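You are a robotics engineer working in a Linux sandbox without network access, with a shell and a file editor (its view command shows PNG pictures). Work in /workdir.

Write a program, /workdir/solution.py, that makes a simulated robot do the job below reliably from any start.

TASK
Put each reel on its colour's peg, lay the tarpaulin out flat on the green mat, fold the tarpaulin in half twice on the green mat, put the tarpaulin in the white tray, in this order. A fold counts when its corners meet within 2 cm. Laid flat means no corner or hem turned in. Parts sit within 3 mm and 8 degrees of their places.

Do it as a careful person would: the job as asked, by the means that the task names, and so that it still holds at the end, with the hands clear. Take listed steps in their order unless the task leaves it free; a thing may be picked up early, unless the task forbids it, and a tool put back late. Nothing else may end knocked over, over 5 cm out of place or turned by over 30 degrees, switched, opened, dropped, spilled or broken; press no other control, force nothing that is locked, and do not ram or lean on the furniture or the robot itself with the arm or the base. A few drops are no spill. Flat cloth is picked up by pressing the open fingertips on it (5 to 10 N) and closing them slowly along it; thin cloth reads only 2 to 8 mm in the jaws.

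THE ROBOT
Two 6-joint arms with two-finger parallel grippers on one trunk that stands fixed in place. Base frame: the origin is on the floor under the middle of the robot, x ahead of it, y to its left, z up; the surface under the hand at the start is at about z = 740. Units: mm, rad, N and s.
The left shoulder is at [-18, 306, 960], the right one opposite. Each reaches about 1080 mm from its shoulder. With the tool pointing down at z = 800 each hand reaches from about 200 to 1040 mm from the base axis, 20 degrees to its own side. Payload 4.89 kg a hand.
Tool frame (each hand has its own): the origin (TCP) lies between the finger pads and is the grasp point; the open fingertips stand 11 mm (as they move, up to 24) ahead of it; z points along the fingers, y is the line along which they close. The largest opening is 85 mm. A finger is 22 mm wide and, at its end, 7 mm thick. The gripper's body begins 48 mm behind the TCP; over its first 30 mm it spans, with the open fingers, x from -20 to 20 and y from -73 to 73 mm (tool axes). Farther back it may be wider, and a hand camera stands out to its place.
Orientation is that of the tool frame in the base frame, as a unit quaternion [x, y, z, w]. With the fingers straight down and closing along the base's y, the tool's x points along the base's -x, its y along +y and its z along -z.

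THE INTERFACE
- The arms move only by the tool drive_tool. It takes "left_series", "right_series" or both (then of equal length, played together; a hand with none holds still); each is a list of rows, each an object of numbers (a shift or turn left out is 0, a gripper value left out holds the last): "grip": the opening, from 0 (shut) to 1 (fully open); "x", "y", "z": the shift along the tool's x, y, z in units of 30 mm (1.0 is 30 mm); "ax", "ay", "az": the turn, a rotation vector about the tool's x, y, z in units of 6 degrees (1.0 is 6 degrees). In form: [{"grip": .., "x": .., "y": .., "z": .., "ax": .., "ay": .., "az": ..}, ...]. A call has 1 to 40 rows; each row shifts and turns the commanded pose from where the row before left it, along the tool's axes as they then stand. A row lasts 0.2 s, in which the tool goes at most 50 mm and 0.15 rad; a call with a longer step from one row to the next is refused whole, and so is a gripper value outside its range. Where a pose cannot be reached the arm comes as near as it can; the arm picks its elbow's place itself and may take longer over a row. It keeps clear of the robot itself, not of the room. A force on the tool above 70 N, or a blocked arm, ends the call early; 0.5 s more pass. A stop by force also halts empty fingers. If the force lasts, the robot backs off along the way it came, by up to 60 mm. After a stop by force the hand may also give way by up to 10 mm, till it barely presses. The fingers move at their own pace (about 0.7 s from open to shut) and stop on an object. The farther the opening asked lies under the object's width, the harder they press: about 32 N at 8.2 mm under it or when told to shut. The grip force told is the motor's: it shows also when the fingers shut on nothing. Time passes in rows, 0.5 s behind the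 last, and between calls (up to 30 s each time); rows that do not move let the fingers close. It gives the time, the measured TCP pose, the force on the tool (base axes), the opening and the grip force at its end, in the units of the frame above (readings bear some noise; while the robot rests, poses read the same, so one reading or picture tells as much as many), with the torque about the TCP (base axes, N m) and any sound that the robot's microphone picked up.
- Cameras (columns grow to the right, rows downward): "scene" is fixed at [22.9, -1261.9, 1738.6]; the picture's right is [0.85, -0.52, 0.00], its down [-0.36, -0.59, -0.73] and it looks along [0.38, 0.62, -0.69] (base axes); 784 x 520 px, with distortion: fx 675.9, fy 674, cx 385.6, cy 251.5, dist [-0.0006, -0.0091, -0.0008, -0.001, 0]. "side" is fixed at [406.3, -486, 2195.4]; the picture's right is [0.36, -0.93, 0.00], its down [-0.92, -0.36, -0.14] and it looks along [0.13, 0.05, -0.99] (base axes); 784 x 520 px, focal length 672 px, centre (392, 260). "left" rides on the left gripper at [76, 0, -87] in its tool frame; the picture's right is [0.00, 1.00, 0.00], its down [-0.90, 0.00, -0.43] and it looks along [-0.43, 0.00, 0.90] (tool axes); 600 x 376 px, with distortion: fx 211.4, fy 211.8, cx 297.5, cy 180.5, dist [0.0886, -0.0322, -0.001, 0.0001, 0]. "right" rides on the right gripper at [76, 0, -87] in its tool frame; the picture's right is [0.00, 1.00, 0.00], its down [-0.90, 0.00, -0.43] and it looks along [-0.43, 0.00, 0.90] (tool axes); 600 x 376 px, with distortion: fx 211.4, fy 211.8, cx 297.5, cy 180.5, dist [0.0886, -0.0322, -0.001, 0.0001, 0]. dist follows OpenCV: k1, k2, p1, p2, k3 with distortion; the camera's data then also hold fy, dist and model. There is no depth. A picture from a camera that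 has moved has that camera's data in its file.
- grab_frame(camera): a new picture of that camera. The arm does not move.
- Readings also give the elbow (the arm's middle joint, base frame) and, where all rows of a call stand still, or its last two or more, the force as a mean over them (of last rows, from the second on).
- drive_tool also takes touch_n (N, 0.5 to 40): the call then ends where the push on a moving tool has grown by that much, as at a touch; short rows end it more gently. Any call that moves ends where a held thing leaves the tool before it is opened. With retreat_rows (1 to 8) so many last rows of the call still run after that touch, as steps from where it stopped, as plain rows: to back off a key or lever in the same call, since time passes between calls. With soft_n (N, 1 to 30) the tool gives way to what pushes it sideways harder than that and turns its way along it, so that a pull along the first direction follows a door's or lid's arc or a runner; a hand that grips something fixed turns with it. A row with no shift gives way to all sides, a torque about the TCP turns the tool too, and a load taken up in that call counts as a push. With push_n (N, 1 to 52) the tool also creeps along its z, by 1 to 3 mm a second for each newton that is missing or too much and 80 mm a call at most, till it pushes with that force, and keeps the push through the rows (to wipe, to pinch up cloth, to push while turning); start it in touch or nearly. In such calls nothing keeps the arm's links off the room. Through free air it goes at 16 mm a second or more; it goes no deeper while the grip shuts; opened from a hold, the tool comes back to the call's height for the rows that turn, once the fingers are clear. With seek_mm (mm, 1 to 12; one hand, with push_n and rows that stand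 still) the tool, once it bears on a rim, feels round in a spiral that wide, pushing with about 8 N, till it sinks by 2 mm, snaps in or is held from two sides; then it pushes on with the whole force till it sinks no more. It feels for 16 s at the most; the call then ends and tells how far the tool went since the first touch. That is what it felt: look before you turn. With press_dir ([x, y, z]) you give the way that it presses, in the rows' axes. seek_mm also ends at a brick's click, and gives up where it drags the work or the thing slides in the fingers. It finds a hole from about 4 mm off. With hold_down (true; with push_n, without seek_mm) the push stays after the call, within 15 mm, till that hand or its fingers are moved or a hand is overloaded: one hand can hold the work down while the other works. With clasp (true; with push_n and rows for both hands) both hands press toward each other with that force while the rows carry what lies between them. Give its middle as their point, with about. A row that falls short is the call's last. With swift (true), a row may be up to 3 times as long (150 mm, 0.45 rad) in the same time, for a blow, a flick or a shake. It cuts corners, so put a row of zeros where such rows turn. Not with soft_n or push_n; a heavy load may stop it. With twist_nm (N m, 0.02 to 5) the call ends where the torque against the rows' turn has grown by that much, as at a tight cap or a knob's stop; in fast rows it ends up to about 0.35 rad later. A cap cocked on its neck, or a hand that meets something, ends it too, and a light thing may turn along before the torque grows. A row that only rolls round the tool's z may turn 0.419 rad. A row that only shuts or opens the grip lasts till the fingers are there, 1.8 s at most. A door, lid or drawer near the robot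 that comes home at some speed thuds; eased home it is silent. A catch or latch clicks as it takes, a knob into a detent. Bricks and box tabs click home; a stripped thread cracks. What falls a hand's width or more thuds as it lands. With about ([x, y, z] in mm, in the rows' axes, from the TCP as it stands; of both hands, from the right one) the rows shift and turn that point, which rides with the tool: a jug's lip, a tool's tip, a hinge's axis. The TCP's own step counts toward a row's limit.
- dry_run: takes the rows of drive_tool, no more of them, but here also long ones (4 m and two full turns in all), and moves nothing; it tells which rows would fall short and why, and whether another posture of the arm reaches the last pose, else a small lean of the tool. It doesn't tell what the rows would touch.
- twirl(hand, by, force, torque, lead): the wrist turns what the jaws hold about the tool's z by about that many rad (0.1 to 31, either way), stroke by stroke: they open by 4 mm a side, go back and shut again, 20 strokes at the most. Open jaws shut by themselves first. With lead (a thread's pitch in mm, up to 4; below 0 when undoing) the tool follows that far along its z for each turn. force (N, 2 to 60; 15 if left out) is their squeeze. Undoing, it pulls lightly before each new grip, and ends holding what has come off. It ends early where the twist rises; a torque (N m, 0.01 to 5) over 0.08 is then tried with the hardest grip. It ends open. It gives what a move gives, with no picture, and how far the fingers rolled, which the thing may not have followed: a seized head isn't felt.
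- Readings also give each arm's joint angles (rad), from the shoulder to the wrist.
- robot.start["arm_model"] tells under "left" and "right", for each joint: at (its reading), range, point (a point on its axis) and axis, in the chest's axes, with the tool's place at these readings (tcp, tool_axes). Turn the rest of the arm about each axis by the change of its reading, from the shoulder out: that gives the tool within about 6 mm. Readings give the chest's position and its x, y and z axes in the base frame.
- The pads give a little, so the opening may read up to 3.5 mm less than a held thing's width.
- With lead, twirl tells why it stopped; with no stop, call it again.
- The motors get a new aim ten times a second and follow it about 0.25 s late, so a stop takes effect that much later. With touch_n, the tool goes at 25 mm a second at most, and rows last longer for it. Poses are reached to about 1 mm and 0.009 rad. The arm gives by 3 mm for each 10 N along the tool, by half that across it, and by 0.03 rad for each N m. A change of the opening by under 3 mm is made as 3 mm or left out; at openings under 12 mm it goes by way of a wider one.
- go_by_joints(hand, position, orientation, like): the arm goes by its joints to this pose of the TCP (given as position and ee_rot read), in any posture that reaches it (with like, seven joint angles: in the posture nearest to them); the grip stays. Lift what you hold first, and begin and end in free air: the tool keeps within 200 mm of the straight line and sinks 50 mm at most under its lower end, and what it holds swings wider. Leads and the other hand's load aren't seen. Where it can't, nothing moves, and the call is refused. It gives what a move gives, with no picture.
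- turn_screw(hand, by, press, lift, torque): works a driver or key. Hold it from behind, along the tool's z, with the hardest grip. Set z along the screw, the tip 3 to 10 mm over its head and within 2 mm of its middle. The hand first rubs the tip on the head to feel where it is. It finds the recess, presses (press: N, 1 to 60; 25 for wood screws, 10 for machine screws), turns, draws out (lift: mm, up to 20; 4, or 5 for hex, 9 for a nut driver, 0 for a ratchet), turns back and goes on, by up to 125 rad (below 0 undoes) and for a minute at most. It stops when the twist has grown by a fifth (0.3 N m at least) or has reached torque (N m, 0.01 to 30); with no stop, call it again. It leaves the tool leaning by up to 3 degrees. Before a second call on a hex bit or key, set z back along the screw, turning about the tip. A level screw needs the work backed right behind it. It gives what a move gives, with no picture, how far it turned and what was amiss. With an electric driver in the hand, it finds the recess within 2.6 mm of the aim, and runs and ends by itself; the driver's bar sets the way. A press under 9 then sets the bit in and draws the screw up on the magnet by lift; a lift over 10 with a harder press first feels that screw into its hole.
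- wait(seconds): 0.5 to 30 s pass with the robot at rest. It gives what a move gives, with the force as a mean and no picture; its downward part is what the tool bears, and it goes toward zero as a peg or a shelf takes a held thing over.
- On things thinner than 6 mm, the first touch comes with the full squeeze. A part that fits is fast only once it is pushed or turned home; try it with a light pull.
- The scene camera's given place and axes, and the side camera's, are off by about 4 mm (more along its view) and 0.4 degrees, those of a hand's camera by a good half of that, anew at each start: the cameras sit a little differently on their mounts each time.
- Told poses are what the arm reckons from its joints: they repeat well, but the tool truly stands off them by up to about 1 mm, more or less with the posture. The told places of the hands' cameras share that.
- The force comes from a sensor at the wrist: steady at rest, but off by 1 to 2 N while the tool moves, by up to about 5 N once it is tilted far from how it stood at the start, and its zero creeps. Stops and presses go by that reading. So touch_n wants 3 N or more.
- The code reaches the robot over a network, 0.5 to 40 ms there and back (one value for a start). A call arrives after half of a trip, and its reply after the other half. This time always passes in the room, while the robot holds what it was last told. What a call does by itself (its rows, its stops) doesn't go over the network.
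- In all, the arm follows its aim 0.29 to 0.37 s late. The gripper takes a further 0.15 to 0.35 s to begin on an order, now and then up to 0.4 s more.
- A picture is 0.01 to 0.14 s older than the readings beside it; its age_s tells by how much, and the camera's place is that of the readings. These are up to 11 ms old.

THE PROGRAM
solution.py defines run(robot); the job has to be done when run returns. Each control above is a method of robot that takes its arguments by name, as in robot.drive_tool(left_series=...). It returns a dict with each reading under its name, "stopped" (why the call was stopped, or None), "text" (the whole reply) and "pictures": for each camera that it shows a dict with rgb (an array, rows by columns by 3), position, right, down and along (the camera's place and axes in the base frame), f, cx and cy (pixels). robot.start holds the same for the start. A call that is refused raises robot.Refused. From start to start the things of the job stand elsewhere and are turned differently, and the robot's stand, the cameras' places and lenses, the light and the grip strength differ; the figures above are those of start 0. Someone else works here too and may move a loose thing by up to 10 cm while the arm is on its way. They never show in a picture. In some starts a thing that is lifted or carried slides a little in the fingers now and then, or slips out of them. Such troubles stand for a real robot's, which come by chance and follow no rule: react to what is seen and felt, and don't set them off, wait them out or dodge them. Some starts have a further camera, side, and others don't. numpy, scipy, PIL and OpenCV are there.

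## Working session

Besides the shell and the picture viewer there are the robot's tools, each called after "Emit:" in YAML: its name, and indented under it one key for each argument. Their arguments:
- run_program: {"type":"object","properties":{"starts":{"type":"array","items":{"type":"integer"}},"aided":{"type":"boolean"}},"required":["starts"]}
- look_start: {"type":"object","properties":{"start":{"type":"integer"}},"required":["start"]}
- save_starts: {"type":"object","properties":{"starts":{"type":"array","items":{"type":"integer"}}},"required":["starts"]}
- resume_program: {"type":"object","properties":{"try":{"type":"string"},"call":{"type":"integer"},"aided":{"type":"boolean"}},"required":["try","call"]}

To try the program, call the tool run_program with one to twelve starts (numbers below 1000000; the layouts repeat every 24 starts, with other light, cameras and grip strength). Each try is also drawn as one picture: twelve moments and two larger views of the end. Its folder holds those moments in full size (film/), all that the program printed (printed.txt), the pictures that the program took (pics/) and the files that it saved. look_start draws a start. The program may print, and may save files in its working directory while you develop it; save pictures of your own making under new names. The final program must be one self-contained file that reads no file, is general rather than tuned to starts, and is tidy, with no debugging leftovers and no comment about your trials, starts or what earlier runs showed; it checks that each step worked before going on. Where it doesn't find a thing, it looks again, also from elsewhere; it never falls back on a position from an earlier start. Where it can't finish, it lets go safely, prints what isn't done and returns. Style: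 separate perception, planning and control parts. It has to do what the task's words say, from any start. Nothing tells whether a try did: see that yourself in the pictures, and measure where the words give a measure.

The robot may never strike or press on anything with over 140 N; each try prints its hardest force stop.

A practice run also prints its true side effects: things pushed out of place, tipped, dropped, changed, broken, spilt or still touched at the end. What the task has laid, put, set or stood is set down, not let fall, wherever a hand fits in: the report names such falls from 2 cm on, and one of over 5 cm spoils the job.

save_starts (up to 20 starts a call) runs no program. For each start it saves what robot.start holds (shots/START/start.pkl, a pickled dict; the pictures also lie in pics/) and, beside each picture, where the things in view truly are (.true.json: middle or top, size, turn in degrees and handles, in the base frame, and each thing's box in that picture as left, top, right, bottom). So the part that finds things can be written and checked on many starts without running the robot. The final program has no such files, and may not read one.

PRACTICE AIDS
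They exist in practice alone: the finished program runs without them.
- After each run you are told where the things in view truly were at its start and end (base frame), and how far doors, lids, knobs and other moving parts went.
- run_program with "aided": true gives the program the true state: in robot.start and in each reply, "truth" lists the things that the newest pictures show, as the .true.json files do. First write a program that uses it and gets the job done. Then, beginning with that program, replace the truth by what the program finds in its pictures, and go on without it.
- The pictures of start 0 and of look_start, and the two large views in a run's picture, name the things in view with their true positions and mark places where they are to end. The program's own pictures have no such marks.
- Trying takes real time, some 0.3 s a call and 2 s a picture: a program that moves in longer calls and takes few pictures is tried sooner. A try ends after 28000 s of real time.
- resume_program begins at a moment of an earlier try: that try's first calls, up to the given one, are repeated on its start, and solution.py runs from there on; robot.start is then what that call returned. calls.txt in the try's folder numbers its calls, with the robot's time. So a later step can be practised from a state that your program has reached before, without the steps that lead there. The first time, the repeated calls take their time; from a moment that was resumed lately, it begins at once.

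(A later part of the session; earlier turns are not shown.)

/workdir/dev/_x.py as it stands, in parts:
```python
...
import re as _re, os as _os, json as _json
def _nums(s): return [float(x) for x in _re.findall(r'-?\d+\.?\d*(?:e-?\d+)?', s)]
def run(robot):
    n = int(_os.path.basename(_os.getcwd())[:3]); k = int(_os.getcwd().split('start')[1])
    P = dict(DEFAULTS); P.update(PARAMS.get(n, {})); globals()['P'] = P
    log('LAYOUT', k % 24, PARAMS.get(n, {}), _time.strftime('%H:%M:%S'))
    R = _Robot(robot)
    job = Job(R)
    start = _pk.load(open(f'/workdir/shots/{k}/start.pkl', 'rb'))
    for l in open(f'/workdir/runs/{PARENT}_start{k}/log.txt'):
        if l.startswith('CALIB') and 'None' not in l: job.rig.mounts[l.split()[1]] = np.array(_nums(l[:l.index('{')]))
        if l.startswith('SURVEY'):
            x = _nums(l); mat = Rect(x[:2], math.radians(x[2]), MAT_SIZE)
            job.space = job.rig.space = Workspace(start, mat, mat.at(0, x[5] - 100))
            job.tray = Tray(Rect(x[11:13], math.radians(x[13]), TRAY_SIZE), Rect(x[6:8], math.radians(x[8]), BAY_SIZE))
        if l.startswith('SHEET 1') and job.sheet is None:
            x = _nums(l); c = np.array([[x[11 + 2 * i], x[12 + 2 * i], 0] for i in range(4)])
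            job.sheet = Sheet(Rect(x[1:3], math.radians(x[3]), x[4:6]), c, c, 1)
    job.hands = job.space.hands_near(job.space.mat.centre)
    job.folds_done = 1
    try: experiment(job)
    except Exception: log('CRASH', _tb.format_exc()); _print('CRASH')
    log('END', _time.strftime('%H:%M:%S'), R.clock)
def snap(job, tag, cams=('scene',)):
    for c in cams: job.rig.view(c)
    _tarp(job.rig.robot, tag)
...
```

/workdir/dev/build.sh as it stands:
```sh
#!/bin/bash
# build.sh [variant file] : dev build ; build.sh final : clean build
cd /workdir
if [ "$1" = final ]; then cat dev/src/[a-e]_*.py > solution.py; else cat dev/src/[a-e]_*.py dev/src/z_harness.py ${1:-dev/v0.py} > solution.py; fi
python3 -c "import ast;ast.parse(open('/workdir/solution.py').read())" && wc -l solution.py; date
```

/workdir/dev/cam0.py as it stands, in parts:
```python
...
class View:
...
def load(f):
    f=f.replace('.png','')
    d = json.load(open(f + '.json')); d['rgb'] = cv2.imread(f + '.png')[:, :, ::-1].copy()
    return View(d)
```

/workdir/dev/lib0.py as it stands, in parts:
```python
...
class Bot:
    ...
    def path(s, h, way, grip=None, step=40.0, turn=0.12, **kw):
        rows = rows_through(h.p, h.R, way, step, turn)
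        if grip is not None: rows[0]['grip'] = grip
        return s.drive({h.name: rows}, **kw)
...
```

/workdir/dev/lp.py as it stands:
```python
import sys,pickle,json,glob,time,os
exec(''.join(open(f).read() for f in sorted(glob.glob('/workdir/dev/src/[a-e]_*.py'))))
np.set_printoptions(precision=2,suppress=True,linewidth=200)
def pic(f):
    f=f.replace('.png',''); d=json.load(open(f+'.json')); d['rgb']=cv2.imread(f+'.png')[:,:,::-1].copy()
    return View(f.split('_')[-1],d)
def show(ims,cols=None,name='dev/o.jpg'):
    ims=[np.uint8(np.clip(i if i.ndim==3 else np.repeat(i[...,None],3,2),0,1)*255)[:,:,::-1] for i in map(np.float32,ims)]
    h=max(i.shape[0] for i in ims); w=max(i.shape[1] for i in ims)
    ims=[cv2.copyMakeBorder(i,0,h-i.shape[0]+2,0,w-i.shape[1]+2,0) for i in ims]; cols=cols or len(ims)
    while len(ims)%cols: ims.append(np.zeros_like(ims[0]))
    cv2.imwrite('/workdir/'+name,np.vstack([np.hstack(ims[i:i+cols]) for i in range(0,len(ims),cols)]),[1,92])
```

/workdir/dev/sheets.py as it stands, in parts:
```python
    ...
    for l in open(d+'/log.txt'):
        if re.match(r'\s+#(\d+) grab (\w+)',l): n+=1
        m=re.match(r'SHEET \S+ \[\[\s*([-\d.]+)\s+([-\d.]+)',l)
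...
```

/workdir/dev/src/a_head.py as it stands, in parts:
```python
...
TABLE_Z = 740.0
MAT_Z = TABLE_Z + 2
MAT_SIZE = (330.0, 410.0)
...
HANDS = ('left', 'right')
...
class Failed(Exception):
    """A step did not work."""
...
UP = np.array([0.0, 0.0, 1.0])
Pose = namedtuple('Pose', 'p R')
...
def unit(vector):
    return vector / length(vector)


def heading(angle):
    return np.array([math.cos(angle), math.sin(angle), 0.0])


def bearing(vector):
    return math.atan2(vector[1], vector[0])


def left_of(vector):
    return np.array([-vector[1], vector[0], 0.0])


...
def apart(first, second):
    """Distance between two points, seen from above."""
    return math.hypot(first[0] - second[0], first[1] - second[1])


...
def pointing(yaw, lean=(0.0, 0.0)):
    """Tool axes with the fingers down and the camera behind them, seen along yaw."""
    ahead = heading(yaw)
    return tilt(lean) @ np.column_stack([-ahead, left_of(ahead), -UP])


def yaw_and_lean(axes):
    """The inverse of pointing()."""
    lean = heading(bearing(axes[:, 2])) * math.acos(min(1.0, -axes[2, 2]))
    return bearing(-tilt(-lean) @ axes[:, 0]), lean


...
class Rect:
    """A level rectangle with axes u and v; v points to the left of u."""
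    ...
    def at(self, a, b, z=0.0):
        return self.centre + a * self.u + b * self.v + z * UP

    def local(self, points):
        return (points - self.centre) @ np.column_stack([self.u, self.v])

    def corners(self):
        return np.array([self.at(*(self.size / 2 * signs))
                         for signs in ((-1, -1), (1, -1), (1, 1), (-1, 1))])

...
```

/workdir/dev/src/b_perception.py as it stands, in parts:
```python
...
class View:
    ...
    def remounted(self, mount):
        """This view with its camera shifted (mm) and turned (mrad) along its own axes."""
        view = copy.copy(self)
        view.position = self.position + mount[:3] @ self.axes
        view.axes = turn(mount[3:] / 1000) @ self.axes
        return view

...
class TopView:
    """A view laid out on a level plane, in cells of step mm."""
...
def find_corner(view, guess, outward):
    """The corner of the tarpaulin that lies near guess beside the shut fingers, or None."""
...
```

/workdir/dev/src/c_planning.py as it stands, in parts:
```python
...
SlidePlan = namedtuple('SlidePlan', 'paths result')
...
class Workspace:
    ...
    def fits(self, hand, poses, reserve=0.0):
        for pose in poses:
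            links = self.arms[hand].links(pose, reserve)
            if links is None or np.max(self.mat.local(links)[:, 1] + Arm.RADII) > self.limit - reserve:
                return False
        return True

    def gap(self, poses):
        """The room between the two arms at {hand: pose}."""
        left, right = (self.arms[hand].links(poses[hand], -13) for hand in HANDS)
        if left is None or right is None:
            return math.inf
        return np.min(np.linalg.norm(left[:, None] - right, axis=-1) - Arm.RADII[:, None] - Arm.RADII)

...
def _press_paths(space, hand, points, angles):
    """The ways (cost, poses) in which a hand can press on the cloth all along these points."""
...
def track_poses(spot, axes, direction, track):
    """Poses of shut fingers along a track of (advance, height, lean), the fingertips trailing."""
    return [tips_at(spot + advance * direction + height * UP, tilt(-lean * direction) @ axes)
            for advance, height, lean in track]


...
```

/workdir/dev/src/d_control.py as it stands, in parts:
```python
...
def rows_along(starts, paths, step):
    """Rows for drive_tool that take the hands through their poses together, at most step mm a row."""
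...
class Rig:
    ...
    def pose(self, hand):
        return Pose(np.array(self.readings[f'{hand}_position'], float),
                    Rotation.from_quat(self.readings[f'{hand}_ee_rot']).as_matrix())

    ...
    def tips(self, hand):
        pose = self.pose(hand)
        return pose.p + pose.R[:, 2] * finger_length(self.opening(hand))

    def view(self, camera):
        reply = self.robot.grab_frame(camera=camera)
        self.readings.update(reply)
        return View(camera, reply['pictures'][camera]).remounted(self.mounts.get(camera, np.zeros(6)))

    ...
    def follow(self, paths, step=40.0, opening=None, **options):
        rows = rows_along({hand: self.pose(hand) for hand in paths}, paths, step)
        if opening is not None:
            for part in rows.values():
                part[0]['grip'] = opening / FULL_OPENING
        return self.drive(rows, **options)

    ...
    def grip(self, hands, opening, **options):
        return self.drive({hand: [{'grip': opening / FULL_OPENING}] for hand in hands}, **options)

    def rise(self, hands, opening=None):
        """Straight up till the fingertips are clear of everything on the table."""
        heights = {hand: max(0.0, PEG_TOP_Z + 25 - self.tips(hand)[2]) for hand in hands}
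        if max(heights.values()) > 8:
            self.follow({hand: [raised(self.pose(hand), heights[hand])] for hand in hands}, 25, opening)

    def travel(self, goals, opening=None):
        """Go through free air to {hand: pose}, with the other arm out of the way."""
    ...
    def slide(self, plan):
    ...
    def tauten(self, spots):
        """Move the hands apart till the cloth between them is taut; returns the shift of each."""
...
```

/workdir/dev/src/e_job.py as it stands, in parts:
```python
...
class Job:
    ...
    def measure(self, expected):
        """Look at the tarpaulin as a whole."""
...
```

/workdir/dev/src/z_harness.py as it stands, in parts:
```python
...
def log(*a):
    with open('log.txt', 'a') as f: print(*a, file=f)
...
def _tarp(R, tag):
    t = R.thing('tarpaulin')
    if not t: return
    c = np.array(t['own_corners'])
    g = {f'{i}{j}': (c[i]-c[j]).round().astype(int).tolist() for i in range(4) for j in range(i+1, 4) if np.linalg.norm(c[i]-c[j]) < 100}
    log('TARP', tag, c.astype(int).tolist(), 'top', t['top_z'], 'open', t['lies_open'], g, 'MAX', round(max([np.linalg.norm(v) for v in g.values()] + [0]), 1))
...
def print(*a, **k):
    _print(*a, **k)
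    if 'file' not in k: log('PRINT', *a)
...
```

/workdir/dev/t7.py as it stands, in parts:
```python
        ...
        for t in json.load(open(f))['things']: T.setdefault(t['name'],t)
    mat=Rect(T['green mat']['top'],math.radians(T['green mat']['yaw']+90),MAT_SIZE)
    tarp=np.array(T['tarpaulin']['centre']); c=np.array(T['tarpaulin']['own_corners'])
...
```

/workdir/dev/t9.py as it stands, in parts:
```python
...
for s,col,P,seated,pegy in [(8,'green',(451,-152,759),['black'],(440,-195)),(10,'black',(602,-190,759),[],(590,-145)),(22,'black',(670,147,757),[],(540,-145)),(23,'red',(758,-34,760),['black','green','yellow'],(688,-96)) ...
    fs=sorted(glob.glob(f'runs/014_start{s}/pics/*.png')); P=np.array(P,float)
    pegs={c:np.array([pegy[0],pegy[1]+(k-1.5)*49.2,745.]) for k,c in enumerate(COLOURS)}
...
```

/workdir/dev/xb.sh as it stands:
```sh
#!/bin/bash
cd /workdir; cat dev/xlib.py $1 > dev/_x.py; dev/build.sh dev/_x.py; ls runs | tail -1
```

View /workdir/dev/o.jpg

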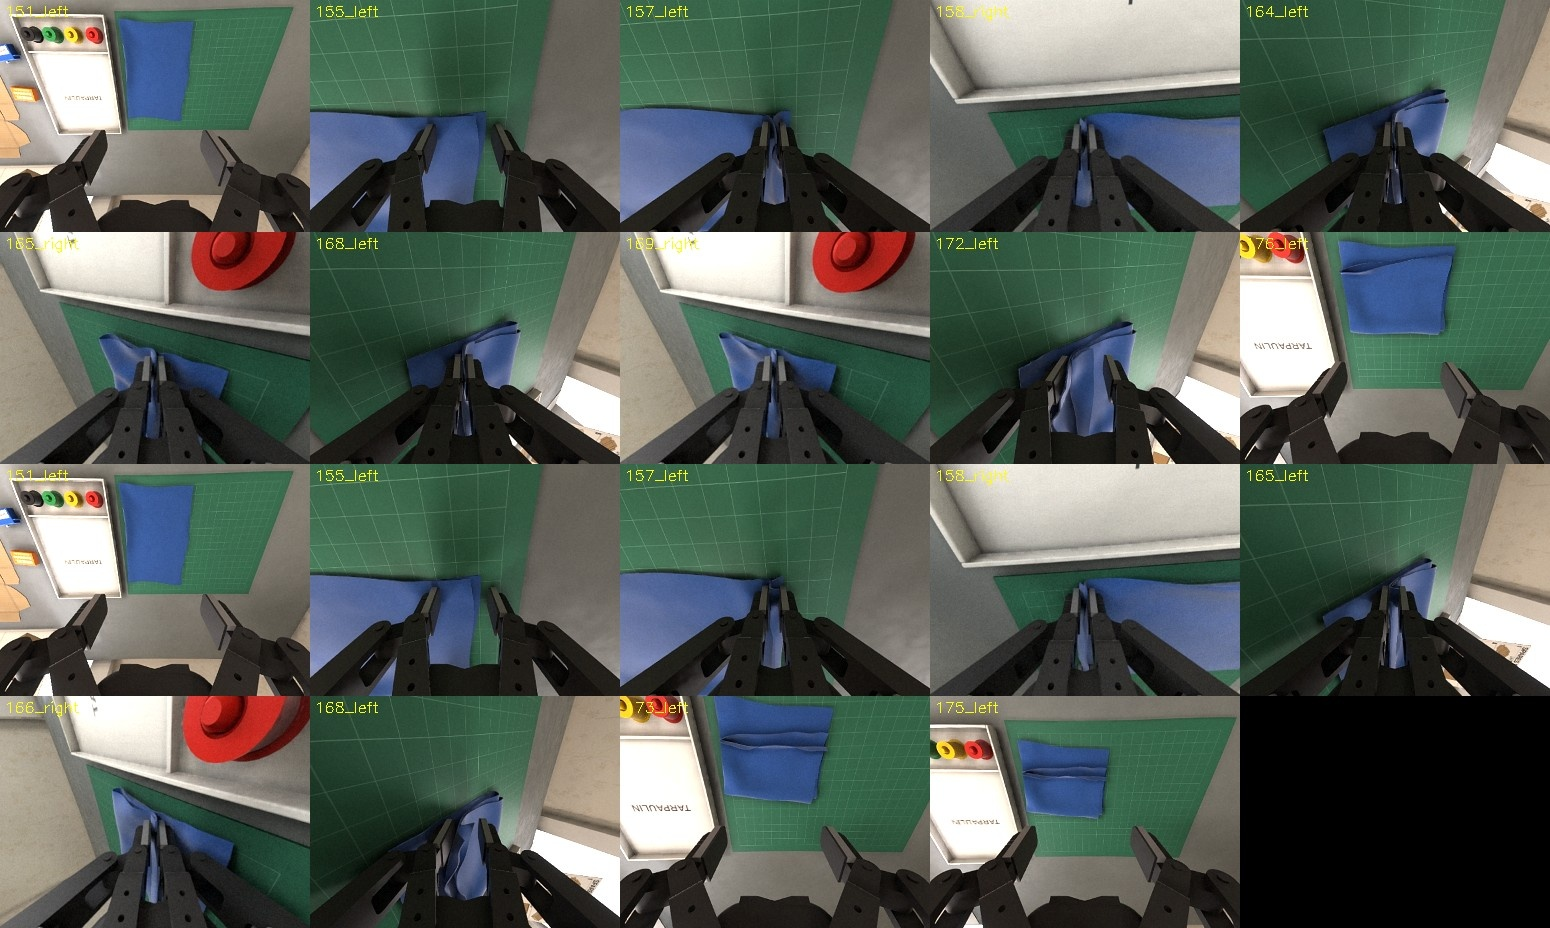

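```bash
cd /workdir; cat dev/t7.py | head -30; cat > dev/t11.py <<'E'
import sys,glob,json,pickle,os
sys.path.insert(0,'/workdir/dev')
src=''.join(open(f).read() for f in sorted(glob.glob('dev/src/[a-e]_*.py'))); exec(src)
from cam0 import load
ims=[]
for k in range(24):
    st=pickle.load(open(f'shots/{k}/start.pkl','rb'))
    T=[t for f in glob.glob(f'shots/{k}/pics/*.true.json') for t in json.load(open(f))]
    m=next(t for t in T if t['name']=='green mat'); 
    mat=Rect(m['top'],math.radians(m['yaw']+90),MAT_SIZE)
    v=View('scene',st['pictures']['scene'])
    top=TopView(v,Rect(mat.at(-200,0),mat.angle,(120,700)),TABLE_Z,2.0)
    im=(np.clip(top.rgb*0.4,0,1)*255).astype(np.uint8)[::-1,:,::-1].copy()
    im[30,::6]=(0,255,255); cv2.putText(im,f'{k} {mat.centre[:2].round()} {m["yaw"]+90}',(2,12),0,0.4,(0,255,255),1)
    ims.append(im)
cv2.imwrite('dev/o.jpg',np.vstack([np.hstack(ims[i:i+4]) for i in range(0,24,4)]),[1,92])
E
python3 dev/t11.py
```

```text
exec(open('/workdir/dev/lp.py').read())
np.set_printoptions(precision=0,suppress=True,linewidth=200)
def rs(r): return None if r is None else f'[{space.mat.local(r.centre)} {math.degrees(r.angle-space.mat.angle):.0f}]'
def ps(p): return None if p is None else ' '.join(f'{h[0]}:{space.mat.local(p.spots[h])} l{length(yaw_and_lean(p.axes[h])[1]):.1f}' for h in p.spots)
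def sl(p): return None if p is None else ' '.join(f'{h[0]}{space.mat.local(x[0].p)}>{space.mat.local(x[-1].p)}l{length(yaw_and_lean(x[0].R)[1]):.1f}' for h,x in p.paths.items())+rs(p.result)
seen=set(); S=lambda r: Sheet(r,r.corners(),r.corners(),1)
for i in map(int,sys.argv[1:]):
    s=pickle.load(open(f'shots/{i}/start.pkl','rb'))
    T={}
    for f in glob.glob(f'shots/{i}/pics/*true.json'):
        for t in json.load(open(f))['things']: T.setdefault(t['name'],t)
    mat=Rect(T['green mat']['top'],math.radians(T['green mat']['yaw']+90),MAT_SIZE)
    tarp=np.array(T['tarpaulin']['centre']); c=np.array(T['tarpaulin']['own_corners'])
    space=Workspace(s,mat,tarp)
    t=time.time()
    now=Rect(tarp,bearing(c[3]-c[2])+math.pi/2,TARP_SIZE); out=[]
    for k in range(4):
        pl=place_for_fold(space,now,0); p=pl and plan_pull(space,now,pl); out.append(sl(p))
        if not p: break
        now=p.result
        if mat.margin(now.corners())>5 and plan_fold(space,S(now),0): break
    print(i,mat.centre[:2],rs(pl),out,round(time.time()-t,1))
    if tuple(mat.centre) in seen: continue
    seen.add(tuple(mat.centre))
    f1=plan_fold(space,S(now),0); o=[]
    for d in ([0,0,0,0],[0,0,0,0]):
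        pass
    for ax,dd in ((1,(60,60)),(1,(0,15)),(1,(15,0)),(0,(0,15)),(0,(15,0))):
        c=now.corners()
        if ax==1: c[0]+=now.v*dd[0]; c[1]+=now.v*dd[1]Traceback (most recent call last):
  File "/workdir/dev/t11.py", line 9, in <module>
    m=next(t for t in T if t['name']=='green mat');
  File "/workdir/dev/t11.py", line 9, in <genexpr>
    m=next(t for t in T if t['name']=='green mat');
                           ~^^^^^^^^
TypeError: string indices must be integers, not 'str'
```

View /workdir/dev/o.jpg

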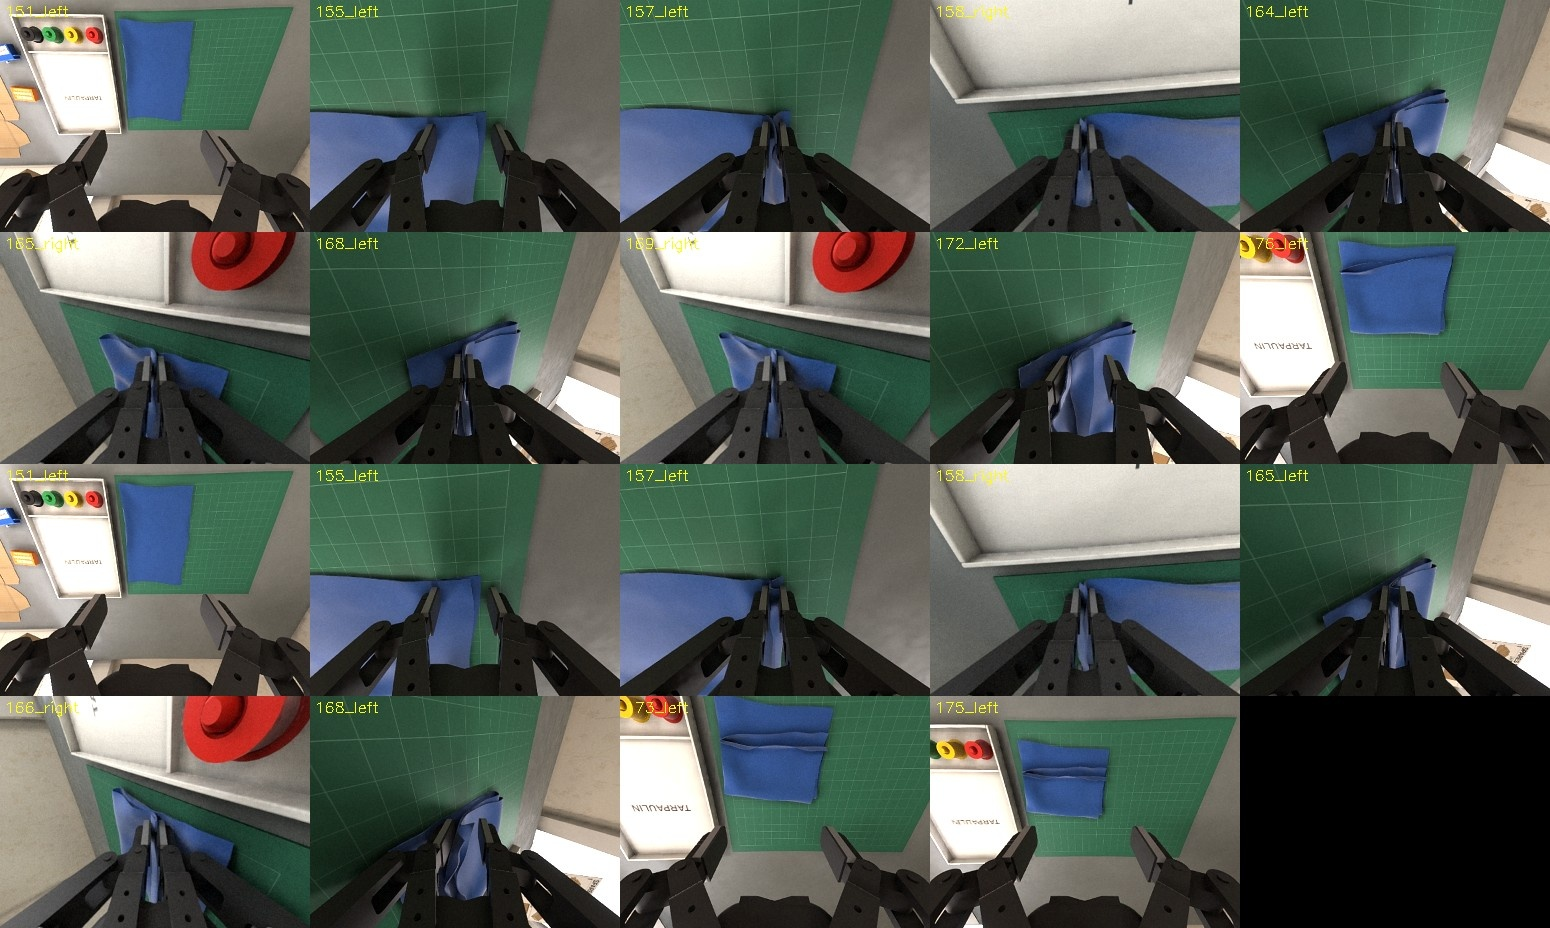

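```bash
cd /workdir; sed -i "s/for t in json.load(open(f))\]/for t in json.load(open(f))['things']]/" dev/t11.py; python3 dev/t11.py && echo ok
```

```text
ok
```

View /workdir/dev/o.jpg

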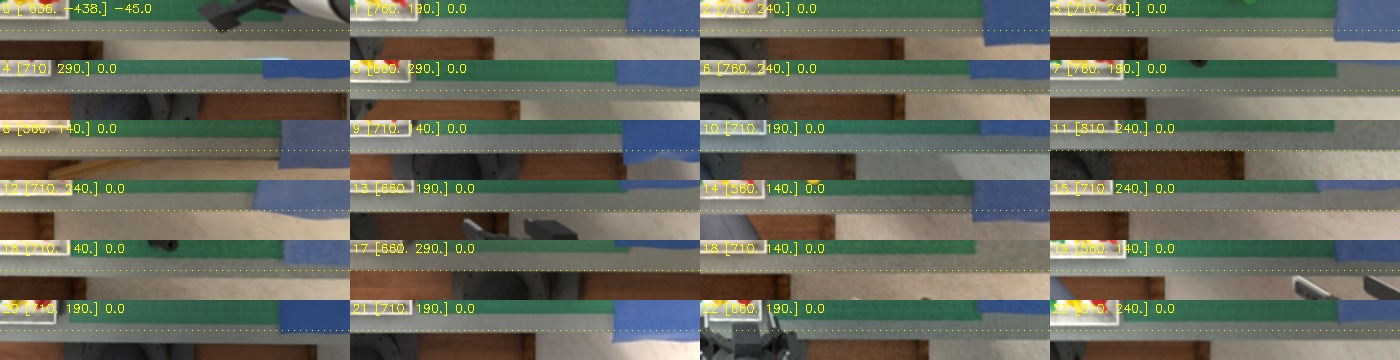

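```bash
cd /workdir; cat dev/lp.py; cat > dev/t12.py <<'E'
exec(open('/workdir/dev/lp.py').read())
import re
np.set_printoptions(precision=1,suppress=True,linewidth=200)
def nums(s): return [float(x) for x in re.findall(r'-?\d+\.?\d*(?:e-?\d+)?', s)]
ims=[]
for d in sorted(glob.glob('runs/016_*'),key=lambda d:int(d.split('start')[1])):
    k=int(d.split('start')[1]); T={}
    for f in glob.glob(f'shots/{k}/pics/*true.json'):
        for t in json.load(open(f))['things']: T.setdefault(t['name'],t)
    mat=Rect(T['green mat']['top'],math.radians(T['green mat']['yaw']+90),MAT_SIZE)
    n=0;L=[];mounts={}
    for l in open(d+'/log.txt'):
        if re.match(r'\s+#(\d+) grab (\w+)',l): n+=1
        if l.startswith('SHEET 1'): L.append(n)
        if l.startswith('CALIB') and 'None' not in l: mounts[l.split()[1]]=np.array(nums(l[:l.index('{')]))
    fs=sorted(glob.glob(d+'/pics/*.png'),key=lambda f:int(os.path.basename(f).split('_')[0]))[-n:]
    f=fs[L[0]-1]; cam=f.split('_')[-1][:-4]
    v=pview(f).remounted(mounts[cam])
    top=TopView(v,Rect(mat.at(-190,-80),mat.angle,(120,340)),TABLE_Z,1.0)
    prof=np.median(top.rgb,1); g=np.linalg.norm(gaussian_filter1d(prof,1,axis=0,order=1),axis=1)
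    print(k,'edge',g[:65].argmax()-250,g[:65].max().round(2),'mat',g[70:].argmax()-180, prof[35],prof[65])
    im=(np.clip(top.rgb*0.4,0,1)*255).astype(np.uint8)[::-1,:,::-1].copy(); ims.append(im)
cv2.imwrite('dev/o.jpg',np.vstack([np.hstack(ims[i:i+4]) for i in range(0,12,4)]),[1,92])
E
grep -n "^def" dev/lp.py
```

```text
import sys,pickle,json,glob,time,os
exec(''.join(open(f).read() for f in sorted(glob.glob('/workdir/dev/src/[a-e]_*.py'))))
np.set_printoptions(precision=2,suppress=True,linewidth=200)
def pic(f):
    f=f.replace('.png',''); d=json.load(open(f+'.json')); d['rgb']=cv2.imread(f+'.png')[:,:,::-1].copy()
    return View(f.split('_')[-1],d)
def show(ims,cols=None,name='dev/o.jpg'):
    ims=[np.uint8(np.clip(i if i.ndim==3 else np.repeat(i[...,None],3,2),0,1)*255)[:,:,::-1] for i in map(np.float32,ims)]
    h=max(i.shape[0] for i in ims); w=max(i.shape[1] for i in ims)
    ims=[cv2.copyMakeBorder(i,0,h-i.shape[0]+2,0,w-i.shape[1]+2,0) for i in ims]; cols=cols or len(ims)
    while len(ims)%cols: ims.append(np.zeros_like(ims[0]))
    cv2.imwrite('/workdir/'+name,np.vstack([np.hstack(ims[i:i+cols]) for i in range(0,len(ims),cols)]),[1,92])
4:def pic(f):
7:def show(ims,cols=None,name='dev/o.jpg'):
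```

```bash
cd /workdir; sed -i 's/pview(f)/pic(f)/' dev/t12.py; python3 dev/t12.py
```

```text
0 edge -196 0.54 mat -171 [0. 0. 0.] [1.2 1.1 1. ]
1 edge -193 0.6 mat -171 [0. 0. 0.] [1.2 1.2 1.1]
3 edge -190 0.53 mat -170 [0. 0. 0.] [1.1 1.  0.9]
4 edge -190 0.61 mat -170 [0. 0. 0.] [1.2 1.2 1.1]
7 edge -199 0.5 mat -171 [0. 0. 0.] [1. 1. 1.]
8 edge -190 0.58 mat -169 [0. 0. 0.] [1.2 1.2 1. ]
10 edge -193 0.63 mat -172 [0. 0. 0.] [1.2 1.2 1.2]
11 edge -187 0.6 mat -169 [0. 0. 0.] [1.1 1.2 1.1]
14 edge -197 0.57 mat -170 [0. 0. 0.] [1.1 1.1 1.1]
18 edge -189 0.5 mat -169 [0. 0. 0.] [1.1 1.1 1. ]
22 edge -250 0.0 mat -177 [0. 0. 0.] [0. 0. 0.]
23 edge -190 0.62 mat -171 [0. 0. 0.] [1.2 1.2 1.2]
```

View /workdir/dev/o.jpg

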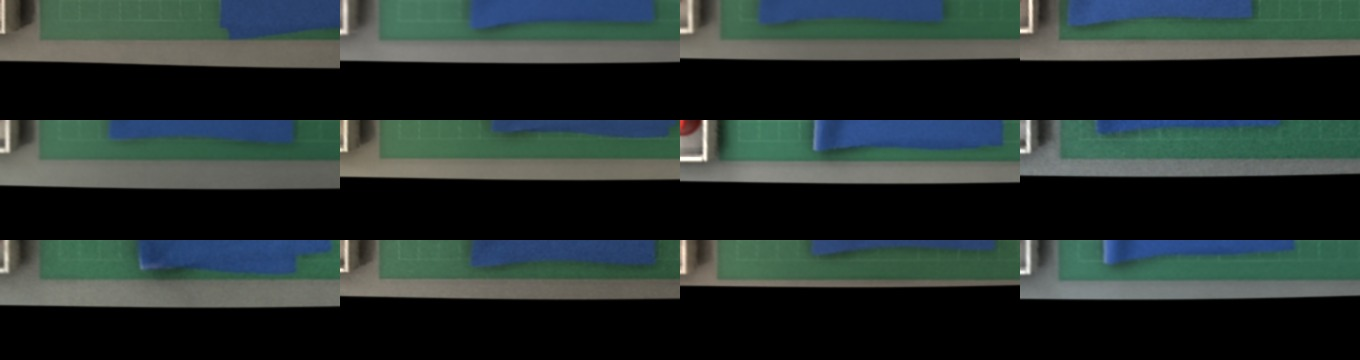

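```bash
cd /workdir; python3 - <<'E'
s=open('dev/t12.py').read()
s=s.replace("f=fs[L[0]-1]; cam=f.split('_')[-1][:-4]","""best=None
    for f in fs[:14]:
        cam=f.split('_')[-1][:-4]
        if cam not in mounts: continue
        v=pic(f); t=TopView(v,Rect(mat.at(-190,-80),mat.angle,(120,340)),TABLE_Z,4.0)
        sc=t.seen[:16].mean()
        if best is None or sc>best[0]+0.05: best=(sc,f)
    f=best[1]; cam=f.split('_')[-1][:-4]""").replace("prof=np.median(top.rgb,1)","prof=np.median(top.rgb[:,top.seen[25:75].all(0)],1)").replace("g[:65].argmax()-250,g[:65].max()","g[25:65].argmax()-225,g[25:65].max()").replace("print(k,","print(k,os.path.basename(f),mat.local(v.position),v.position[2]-740,")
open('dev/t12.py','w').write(s)
E
python3 dev/t12.py
```

```text
0 013_left.png [-145.6 -245.8] 178.40349000000003 edge -208 0.42 mat -169 [0.7 0.5 0.3] [1.2 1.2 1.1]
1 025_left.png [-122.5 -262.5] 179.03882 edge -210 0.29 mat -171 [0.8 0.6 0.5] [1.2 1.2 1.1]
3 024_left.png [-121.6 -260.6] 177.17587000000003 edge -209 0.37 mat -171 [0.8 0.5 0.4] [1.3 1.3 1.2]
4 026_left.png [-123.3 -261.8] 181.31243999999992 edge -209 0.36 mat -171 [0.7 0.5 0.3] [1.2 1.2 1.1]
7 024_left.png [-122.1 -262.3] 182.56920000000002 edge -209 0.35 mat -171 [0.8 0.5 0.4] [1.2 1.2 1.1]
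8 028_left.png [-36.5 -10.3] 173.53281000000004 edge -207 0.23 mat -170 [1.1 0.7 0.4] [1.2 1.1 1. ]
10 025_left.png [-121.4 -262.4] 181.02965999999992 edge -210 0.35 mat -172 [0.7 0.5 0.4] [1.2 1.2 1.1]
11 025_left.png [-123.7 -263.8] 173.52487999999994 edge -208 0.3 mat -170 [0.9 0.6 0.4] [1.1 1.2 1.2]
14 003_left.png [-89.5  -8.4] 466.38047000000006 edge -225 nan mat -180 [nan nan nan] [nan nan nan]
18 025_left.png [-125.3 -262.7] 178.75760000000002 edge -210 0.36 mat -171 [0.8 0.5 0.4] [1.3 1.2 1.1]
22 026_left.png [-123.3 -260.7] 176.82969000000003 edge -210 0.34 mat -171 [0.9 0.5 0.4] [1.4 1.3 1.1]
23 025_left.png [-123.  -263.9] 175.76772000000005 edge -209 0.29 mat -170 [0.8 0.6 0.4] [1.1 1.1 1.1]
numpy/_core/fromnumeric.py:3860: RuntimeWarning: Mean of empty slice.
  return _methods._mean(a, axis=axis, dtype=dtype,
numpy/_core/_methods.py:136: RuntimeWarning: invalid value encountered in divide
  ret = um.true_divide(
```

View /workdir/dev/o.jpg

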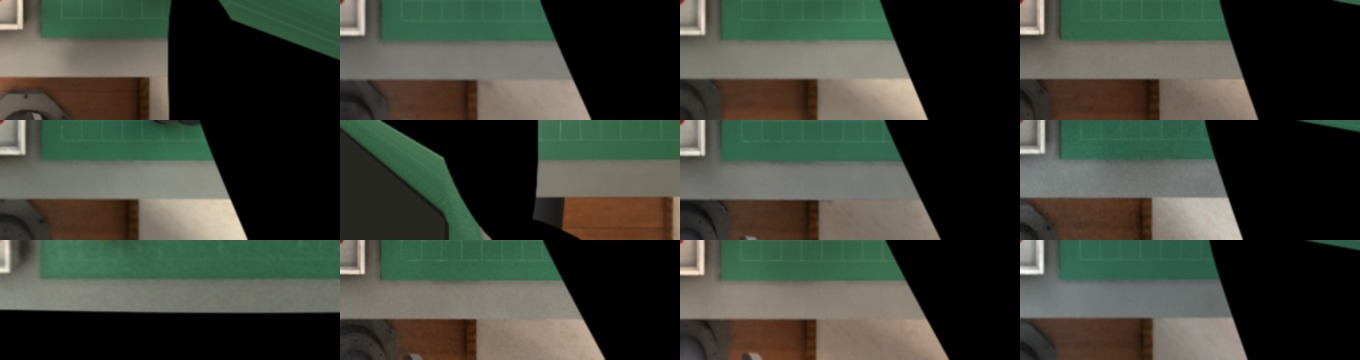

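```bash
cd /workdir; cat > dev/x3.py <<'E'
PARENT = '016'
DEFAULTS = dict(over=28., gap=4., theta=1.0, w=50., iside=(20., 20.), Hs=[(104, 104), (113, 113)], lean=0.3, low=8., rel=30., foot=60., run=150.)
PARAMS = {}
def holds(space, spots, hem, way, track):
    middle = np.mean(list(spots.values()), 0); options = {}
    for hand, spot in spots.items():
        inward = hem * math.copysign(1, hem @ (middle - spot))
        options[hand] = []
        for flip, lean in itertools.product((0, 1), np.arange(-0.5, 0.71, 0.05)):
            axes = pointing(bearing(inward) + flip * math.pi, lean * inward)
            poses = track_poses(spot, axes, way, track)
            if space.fits(hand, poses): options[hand].append((lean ** 2 + 0.05 * flip, axes, poses))
    for l, r in sorted(itertools.product(*options.values()), key=lambda p: p[0][0] + p[1][0]):
        if all(space.gap(dict(zip(HANDS, ps))) > 12 for ps in zip(l[2], r[2])):
            log('HOLD', [(np.degrees(yaw_and_lean(x[1])[0]), yaw_and_lean(x[1])[1] * 10) for x in (l, r)])
            return {'left': l[1], 'right': r[1]}
    raise Failed('no plan')
def take_edge(job, spots, axes, way):
    rig = job.rig; th = -P['theta']
    T = lambda tr: {h: track_poses(spots[h], axes[h], way, tr) for h in HANDS}
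    rig.rise(HANDS)
    rig.travel({h: p[0] for h, p in T([(-55, 80, th)]).items()}, P['w'])
    rig.follow(T([(-50, -6, th), (-3, -6, th), (0, 0, th)]), 15); snap(job, 'round', ('left', 'right'))
    rig.grip(HANDS, 0); snap(job, 'shut', ('left',))
def experiment(job):
    rig, space = job.rig, job.space; mat = space.mat
    edge = 500.
    c = job.sheet.corners.copy(); c[:, 2] = 0; L = [apart(c[0], c[3]), apart(c[1], c[2])]
    u = heading(0); hem = unit(c[0] - c[1]); n = -left_of(hem)
    spot = (c[0] + c[1]) / 2 + n * 55
    goal = np.array([edge - P['over'] + 55, spot[1] + 25, 0]); ang = bearing(n)
    pts = [spot + (goal - spot) * t for t in (0, 0.5, 1)]
    poses = _press_paths(space, 'left', pts, [ang, ang / 2, 0])[0][1]
    r = job.sheet.rect
    job.slide(SlidePlan({'left': poses}, Rect(r.centre + goal - spot, r.angle - ang, r.size)))
    c = job.sheet.corners.copy(); c[:, 2] = 0
    way = u; hem = left_of(u)
    spots = {'left': np.array([edge - P['gap'], c[0][1] - P['iside'][0], TABLE_Z + 2]), 'right': np.array([edge - P['gap'], c[1][1] + P['iside'][1], TABLE_Z + 2])}
    log('DEPTH', edge - P['gap'] - c[:2, 0], 'by length', np.array(L) - (c[[3, 2], 0] - edge + P['gap']))
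    f, th = P['foot'], -P['theta']
    def mk(H): return [(5, 25, th), (f - 15, H - 20, th / 3), (f, H, 0), (f + 35, H - 8, P['lean'] / 3), (f + 85, H - 40, P['lean'] * 2 / 3), (f + P['run'], P['low'] + 4, P['lean'])]
    axes = holds(space, spots, hem, way, [(-50, -6, th)] + mk(110))
    take_edge(job, spots, axes, way)
    rig.follow({h: track_poses(spots[h], axes[h], way, mk(100)[:1]) for h in HANDS}, 12)
    shifts = rig.tauten(spots)
    for k, Hs in enumerate(P['Hs']):
        paths = {h: track_poses(spots[h] + shifts[h], axes[h], way, mk(H)) for h, H in zip(HANDS, Hs)}
        rig.follow({h: [p[4], p[3]] if k else p[1:2] for h, p in paths.items()}, 20)
        rig.follow({h: p[2:] for h, p in paths.items()}, 20)
        out = []
        for h, o in zip(HANDS, (hem, -hem)):
            q = find_corner(rig.view(h), rig.tips(h) * [1, 1, 0] + (MAT_Z + 3) * UP + 20 * o + 24 * way, unit(o + way))
            out.append(None if q is None else np.array([(q - rig.tips(h)) @ way, (q - rig.tips(h)) @ o]))
        log('DOWN', Hs, out); _tarp(rig.robot, 'down')
    rig.grip(HANDS, P['rel']); snap(job, 'open', ('left',))
    rig.follow({h: [Pose(p[-1].p + 30 * way + 5 * UP, p[-1].R), Pose(p[-1].p + 35 * way + 60 * UP, p[-1].R)] for h, p in paths.items()}, 12)
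    job.folds_done = 2
    job.measure(Rect(np.mean(list(spots.values()), 0) + way * (f + P['run'] - 44), bearing(way), (140, 180)))
E
dev/xb.sh dev/x3.py
```

```text
1609 solution.py
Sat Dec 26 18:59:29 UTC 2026
019_start4
```

Emit:
resume_program:
  try: "016_start4"
  call: 121
  aided: true

```text
start 4: the program ran to its end; ended at 220 s after 9 calls; force stops 0; side effects: none; picture: runs/020_start4/film.png
truly, at the start (base frame, mm): red strap reel middle [800.0, 205.0, 755.0], turned 14.0 degrees; yellow strap reel middle [726.0, 212.0, 755.0], turned -153.0 degrees; green strap reel middle [841.0, 105.0, 755.0], turned 78.0 degrees; black strap reel middle [631.0, 281.0, 755.0], turned 128.0 degrees; tarpaulin middle [714.0, 602.0, 741.0], its own corners [[901.0, 741.0, 738.0], [541.0, 741.0, 739.0], [532.0, 471.0, 744.0], [893.0, 472.0, 743.0]], 100% lying open; green mat top [710.0, 290.0, 742.0], turned -90.0 degrees; white tray top [753.0, -45.0, 745.0], turned -90.0 degrees; white tray middle [715.0, -45.0, 758.0], turned -90.0 degrees; spare servo middle [632.0, -205.0, 750.0], turned -82.0 degrees; bearing packet middle [740.0, -205.0, 749.0], turned -96.0 degrees; spares box left front ear middle [625.0, -287.0, 741.0], turned to -0.0 degrees (shut 90.0, open 0.0); spares box left side middle [714.0, -287.0, 741.0], turned to -0.0 degrees (shut 90.0, open 0.0); spares box left back ear middle [802.0, -287.0, 741.0], turned to 0.0 degrees (shut 90.0, open 0.0); spares box front wall middle [625.0, -400.0, 741.0], turned to -0.0 degrees (shut 90.0, open 0.0); spares box wall top middle [595.0, -400.0, 741.0], turned to -0.0 degrees (shut 90.0, open 0.0); spares box inner wall middle [566.0, -400.0, 741.0], turned to -0.0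 degrees (shut 90.0, open 0.0)
truly, at the end (base frame, mm): red strap reel middle [590.0, 29.0, 758.0], turned 15.0 degrees; yellow strap reel middle [590.0, -20.0, 758.0], turned 162.0 degrees; green strap reel middle [590.0, -69.0, 758.0], turned 74.0 degrees; black strap reel middle [590.0, -118.0, 758.0], turned 126.0 degrees; tarpaulin middle [611.0, 209.0, 743.0], its own corners [[752.0, 301.0, 743.0], [743.0, 298.0, 745.0], [475.0, 293.0, 732.0], [484.0, 290.0, 733.0]], 52% lying open; green mat top [710.0, 290.0, 742.0], turned -90.0 degrees; white tray top [753.0, -45.0, 745.0], turned -90.0 degrees; white tray middle [715.0, -45.0, 758.0], turned -90.0 degrees; spare servo middle [632.0, -205.0, 750.0], turned -82.0 degrees
truly, parts that move: spares box left front ear turns from 90 (shut) to 0 (open) degrees: -0 at the start, -0 to -0 on the way, -0 at the end; spares box left side turns from 90 (shut) to 0 (open) degrees: -0 at the start, -0 to -0 on the way, -0 at the end; spares box left back ear turns from 90 (shut) to 0 (open) degrees: 0 at the start, 0 to 0 on the way, 0 at the end; spares box front wall turns from 90 (shut) to 0 (open) degrees: -0 at the start, -0 to -0 on the way, -0 at the end; spares box wall top turns from 90 (shut) to 0 (open) degrees: -0 at the start, -0 to -0 on the way, -0 at the end; spares box inner wall turns from 90 (shut) to 0 (open) degrees: -0 at the start, -0 to -0 on the way, -0 at the end
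CRASH
```

```bash
cd /workdir; for r in 020; do cat runs/${r}_start4/log.txt | grep -v grab | cut -c1-230; done; python3 dev/crop.py 020 4 390 690 190 152-400
```

```text
LAYOUT 4 {} 18:59:44
SLIDE {'left': (array([612.9, 176. ]), array([527., 201.]))} [[611.  201.7] -88.8 [182.1 278.3]]
  #1 t207.8 r3 6 rows {} ('l', [613.1, 175.8, 827.9], [-0.4, 0.1, -0.1], 42.2) 
  #2 t209.0 r5 3 rows {} ('l', [612.8, 176.1, 772.1], [-0.5, 0.2, 0.2], 42.2) 
  #3 t210.2 r7 3 rows {'push_n': 5.0} ('l', [612.6, 176.1, 766.4], [0.1, 0.7, 0.2], 42.2) 
PRESS 42.0 5.0 {'l': (array([0.1, 0.7, 0.2]), array([ 91.,  15., -10.]), np.float64(2.0), 4)}
  #4 t212.0 r13 6 rows {'push_n': 5.0} ('l', [526.6, 201.2, 764.9], [-0.8, -0.3, 1.9], 42.2) 
  #5 t213.2 r17 3 rows {} ('l', [527.3, 201.4, 825.0], [0.7, 0.7, -1.1], 42.2) 
  #6 t215.7 r19 9 rows {} ('l', [609.7, 201.9, 1065.5], [-0.4, 0.9, -0.6], 85.1) 
SHEET 1 [[614.8 205.1] -88.7 [177.  266.9]] exp [[611.  201.7] -88.8 [182.1 278.3]] [[477, 288], [485, 115], [747, 119], [750, 299]] fill 1.003
TARP f1 [[752, 301, 743], [743, 298, 745], [475, 293, 732], [484, 290, 733]] top 757.0 open 0.52 {'01': [9, 3, -2], '23': [-9, 3, -1]} MAX 9.7
DEPTH [18.6 10.6] by length [25.3 26.4]
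HOLD [(np.float64(-90.0), array([0., 0., 0.])), (np.float64(90.0), array([0. , 0.5, 0. ]))]
  #8 t219.4 r24 15 rows {} ('l', [437.2, 263.0, 854.7], [2.1, 1.0, -0.5], 50.2) ('r', [416.8, 114.3, 848.5], [-1.3, 0.6, -1.1], 50.2) 
  #9 t220.2 r25 2 rows {} ('l', [436.9, 263.1, 853.9], [1.8, 1.0, -0.7], 50.2) ('r', [418.6, 124.6, 841.6], [-1.5, 0.9, -1.3], 50.2) 
CRASH Traceback (most recent call last):
  File "solution.py", line 1544, in run
    try: experiment(job)
         ~~~~~~~~~~^^^^^
  File "solution.py", line 1594, in experiment
    take_edge(job, spots, axes, way)
    ~~~~~~~~~^^^^^^^^^^^^^^^^^^^^^^^
  File "solution.py", line 1573, in take_edge
    rig.travel({h: p[0] for h, p in T([(-55, 80, th)]).items()}, P['w'])
    ~~~~~~~~~~^^^^^^^^^^^^^^^^^^^^^^^^^^^^^^^^^^^^^^^^^^^^^^^^^^^^^^^^^^
  File "solution.py", line 974, in travel
    raise Failed(stopped or 'a hand did not get to its place')
<run_path>.Failed: a hand did not get to its place

END 19:00:09 220.2
```

View /workdir/dev/o.jpg

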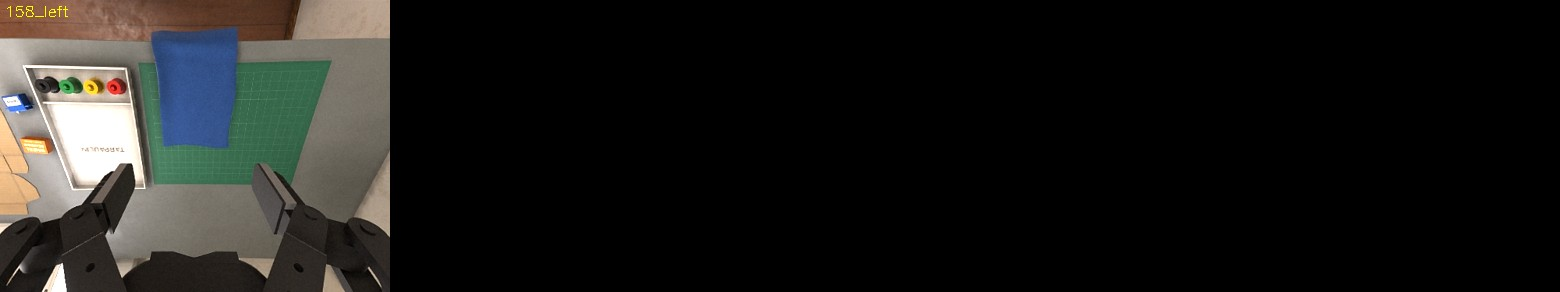

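```bash
cd /workdir; cat > dev/x4.py <<'E'
PARENT = '016'
DEFAULTS = {}; PARAMS = {}
def experiment(job):
    rig, space = job.rig, job.space; R = rig.robot.r
    out = []
    way = heading(0); hem = left_of(way)
    rig.follow({'left': [Pose(np.array([560., 480, 950]), pointing(-1.57))], 'right': [Pose(np.array([450., -420, 950]), pointing(1.57))]})
    t0 = _time.time(); first = True
    for hand, ys in (('left', (130, 230, 330, 430)), ('right', (-20, 100, 220))):
        inward = -hem if hand == 'left' else hem
        for x, y, th, lean in itertools.product((350, 450, 500, 600), ys, (0.7, 0.9, 1.1), (-0.8, -0.4, 0, 0.4, 0.8)):
            if hand == 'right' and (abs(lean) > 0.5 or x == 500): continue
            axes = pointing(bearing(inward), lean * inward)
            g = track_poses(np.array([x, y, 742.]), axes, way, [(-4, 0, -th)])[0]
            rows = rows_along({hand: rig.pose(hand)}, {hand: [g]}, 50)[hand]
            try: r = R.dry_run(**{hand + '_series': rows})
            except Exception as e: r = {'text': 'EXC ' + str(e)}
            if first: log({k: v for k, v in r.items() if k != 'pictures'}); first = False
            out.append((hand, x, y, th, lean, len(rows), r['text']))
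        _pk.dump(out, open('dry.pkl', 'wb'))
    log('took', _time.time() - t0)
E
dev/xb.sh dev/x4.py
```

```text
1572 solution.py
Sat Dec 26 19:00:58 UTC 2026
020_start4
```

Emit:
resume_program:
  try: "016_start4"
  call: 121

```text
start 4: the program ran to its end; ended at 210 s after 322 calls; force stops 0; side effects: none; picture: runs/021_start4/film.png
truly, at the start (base frame, mm): red strap reel middle [800.0, 205.0, 755.0], turned 14.0 degrees; yellow strap reel middle [726.0, 212.0, 755.0], turned -153.0 degrees; green strap reel middle [841.0, 105.0, 755.0], turned 78.0 degrees; black strap reel middle [631.0, 281.0, 755.0], turned 128.0 degrees; tarpaulin middle [714.0, 602.0, 741.0], its own corners [[901.0, 741.0, 738.0], [541.0, 741.0, 739.0], [532.0, 471.0, 744.0], [893.0, 472.0, 743.0]], 100% lying open; green mat top [710.0, 290.0, 742.0], turned -90.0 degrees; white tray top [753.0, -45.0, 745.0], turned -90.0 degrees; white tray middle [715.0, -45.0, 758.0], turned -90.0 degrees; spare servo middle [632.0, -205.0, 750.0], turned -82.0 degrees; bearing packet middle [740.0, -205.0, 749.0], turned -96.0 degrees; spares box left front ear middle [625.0, -287.0, 741.0], turned to -0.0 degrees (shut 90.0, open 0.0); spares box left side middle [714.0, -287.0, 741.0], turned to -0.0 degrees (shut 90.0, open 0.0); spares box left back ear middle [802.0, -287.0, 741.0], turned to 0.0 degrees (shut 90.0, open 0.0); spares box front wall middle [625.0, -400.0, 741.0], turned to -0.0 degrees (shut 90.0, open 0.0); spares box wall top middle [595.0, -400.0, 741.0], turned to -0.0 degrees (shut 90.0, open 0.0); spares box inner wall middle [566.0, -400.0, 741.0], turned to -0.0 degrees (shut 90.0, open 0.0)
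truly, at the end (base frame, mm): red strap reel middle [590.0, 29.0, 758.0], turned 15.0 degrees; yellow strap reel middle [590.0, -20.0, 758.0], turned 162.0 degrees; green strap reel middle [590.0, -69.0, 758.0], turned 74.0 degrees; black strap reel middle [590.0, -118.0, 758.0], turned 126.0 degrees; tarpaulin middle [696.0, 181.0, 744.0], its own corners [[842.0, 267.0, 743.0], [832.0, 264.0, 745.0], [563.0, 271.0, 745.0], [571.0, 268.0, 743.0]], 53% lying open; green mat top [710.0, 290.0, 742.0], turned -90.0 degrees; white tray top [753.0, -45.0, 745.0], turned -90.0 degrees; spares box inner wall middle [566.0, -400.0, 741.0], turned to -0.0 degrees (shut 90.0, open 0.0); spares box wall top middle [595.0, -400.0, 741.0], turned to -0.0 degrees (shut 90.0, open 0.0); spares box front wall middle [625.0, -400.0, 741.0], turned to -0.0 degrees (shut 90.0, open 0.0); spares box right front ear middle [625.0, -513.0, 741.0], turned to -0.0 degrees (shut 90.0, open 0.0); spares box left front ear middle [625.0, -287.0, 741.0], turned to -0.0 degrees (shut 90.0, open 0.0); spares box middle [714.0, -400.0, 741.0], turned -90.0 degrees; spare servo middle [632.0, -205.0, 750.0], turned -82.0 degrees; spares box right side middle [714.0, -513.0, 741.0], turned to -0.0 degrees (shut 90.0, open 0.0); printed battery cover middle [680.0, -590.0, 749.0], turned -85.0 degrees
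truly, parts that move: spares box left front ear turns from 90 (shut) to 0 (open) degrees: -0 at the start, -0 to -0 on the way, -0 at the end; spares box left side turns from 90 (shut) to 0 (open) degrees: -0 at the start, -0 to -0 on the way, -0 at the end; spares box left back ear turns from 90 (shut) to 0 (open) degrees: 0 at the start, 0 to 0 on the way, 0 at the end; spares box front wall turns from 90 (shut) to 0 (open) degrees: -0 at the start, -0 to -0 on the way, -0 at the end; spares box wall top turns from 90 (shut) to 0 (open) degrees: -0 at the start, -0 to -0 on the way, -0 at the end; spares box inner wall turns from 90 (shut) to 0 (open) degrees: -0 at the start, -0 to -0 on the way, -0 at the end; spares box right front ear turns from 90 (shut) to 0 (open) degrees: -0 at the start, -0 to -0 on the way, -0 at the end; spares box right side turns from 90 (shut) to 0 (open) degrees: -0 at the start, -0 to -0 on the way, -0 at the end
```

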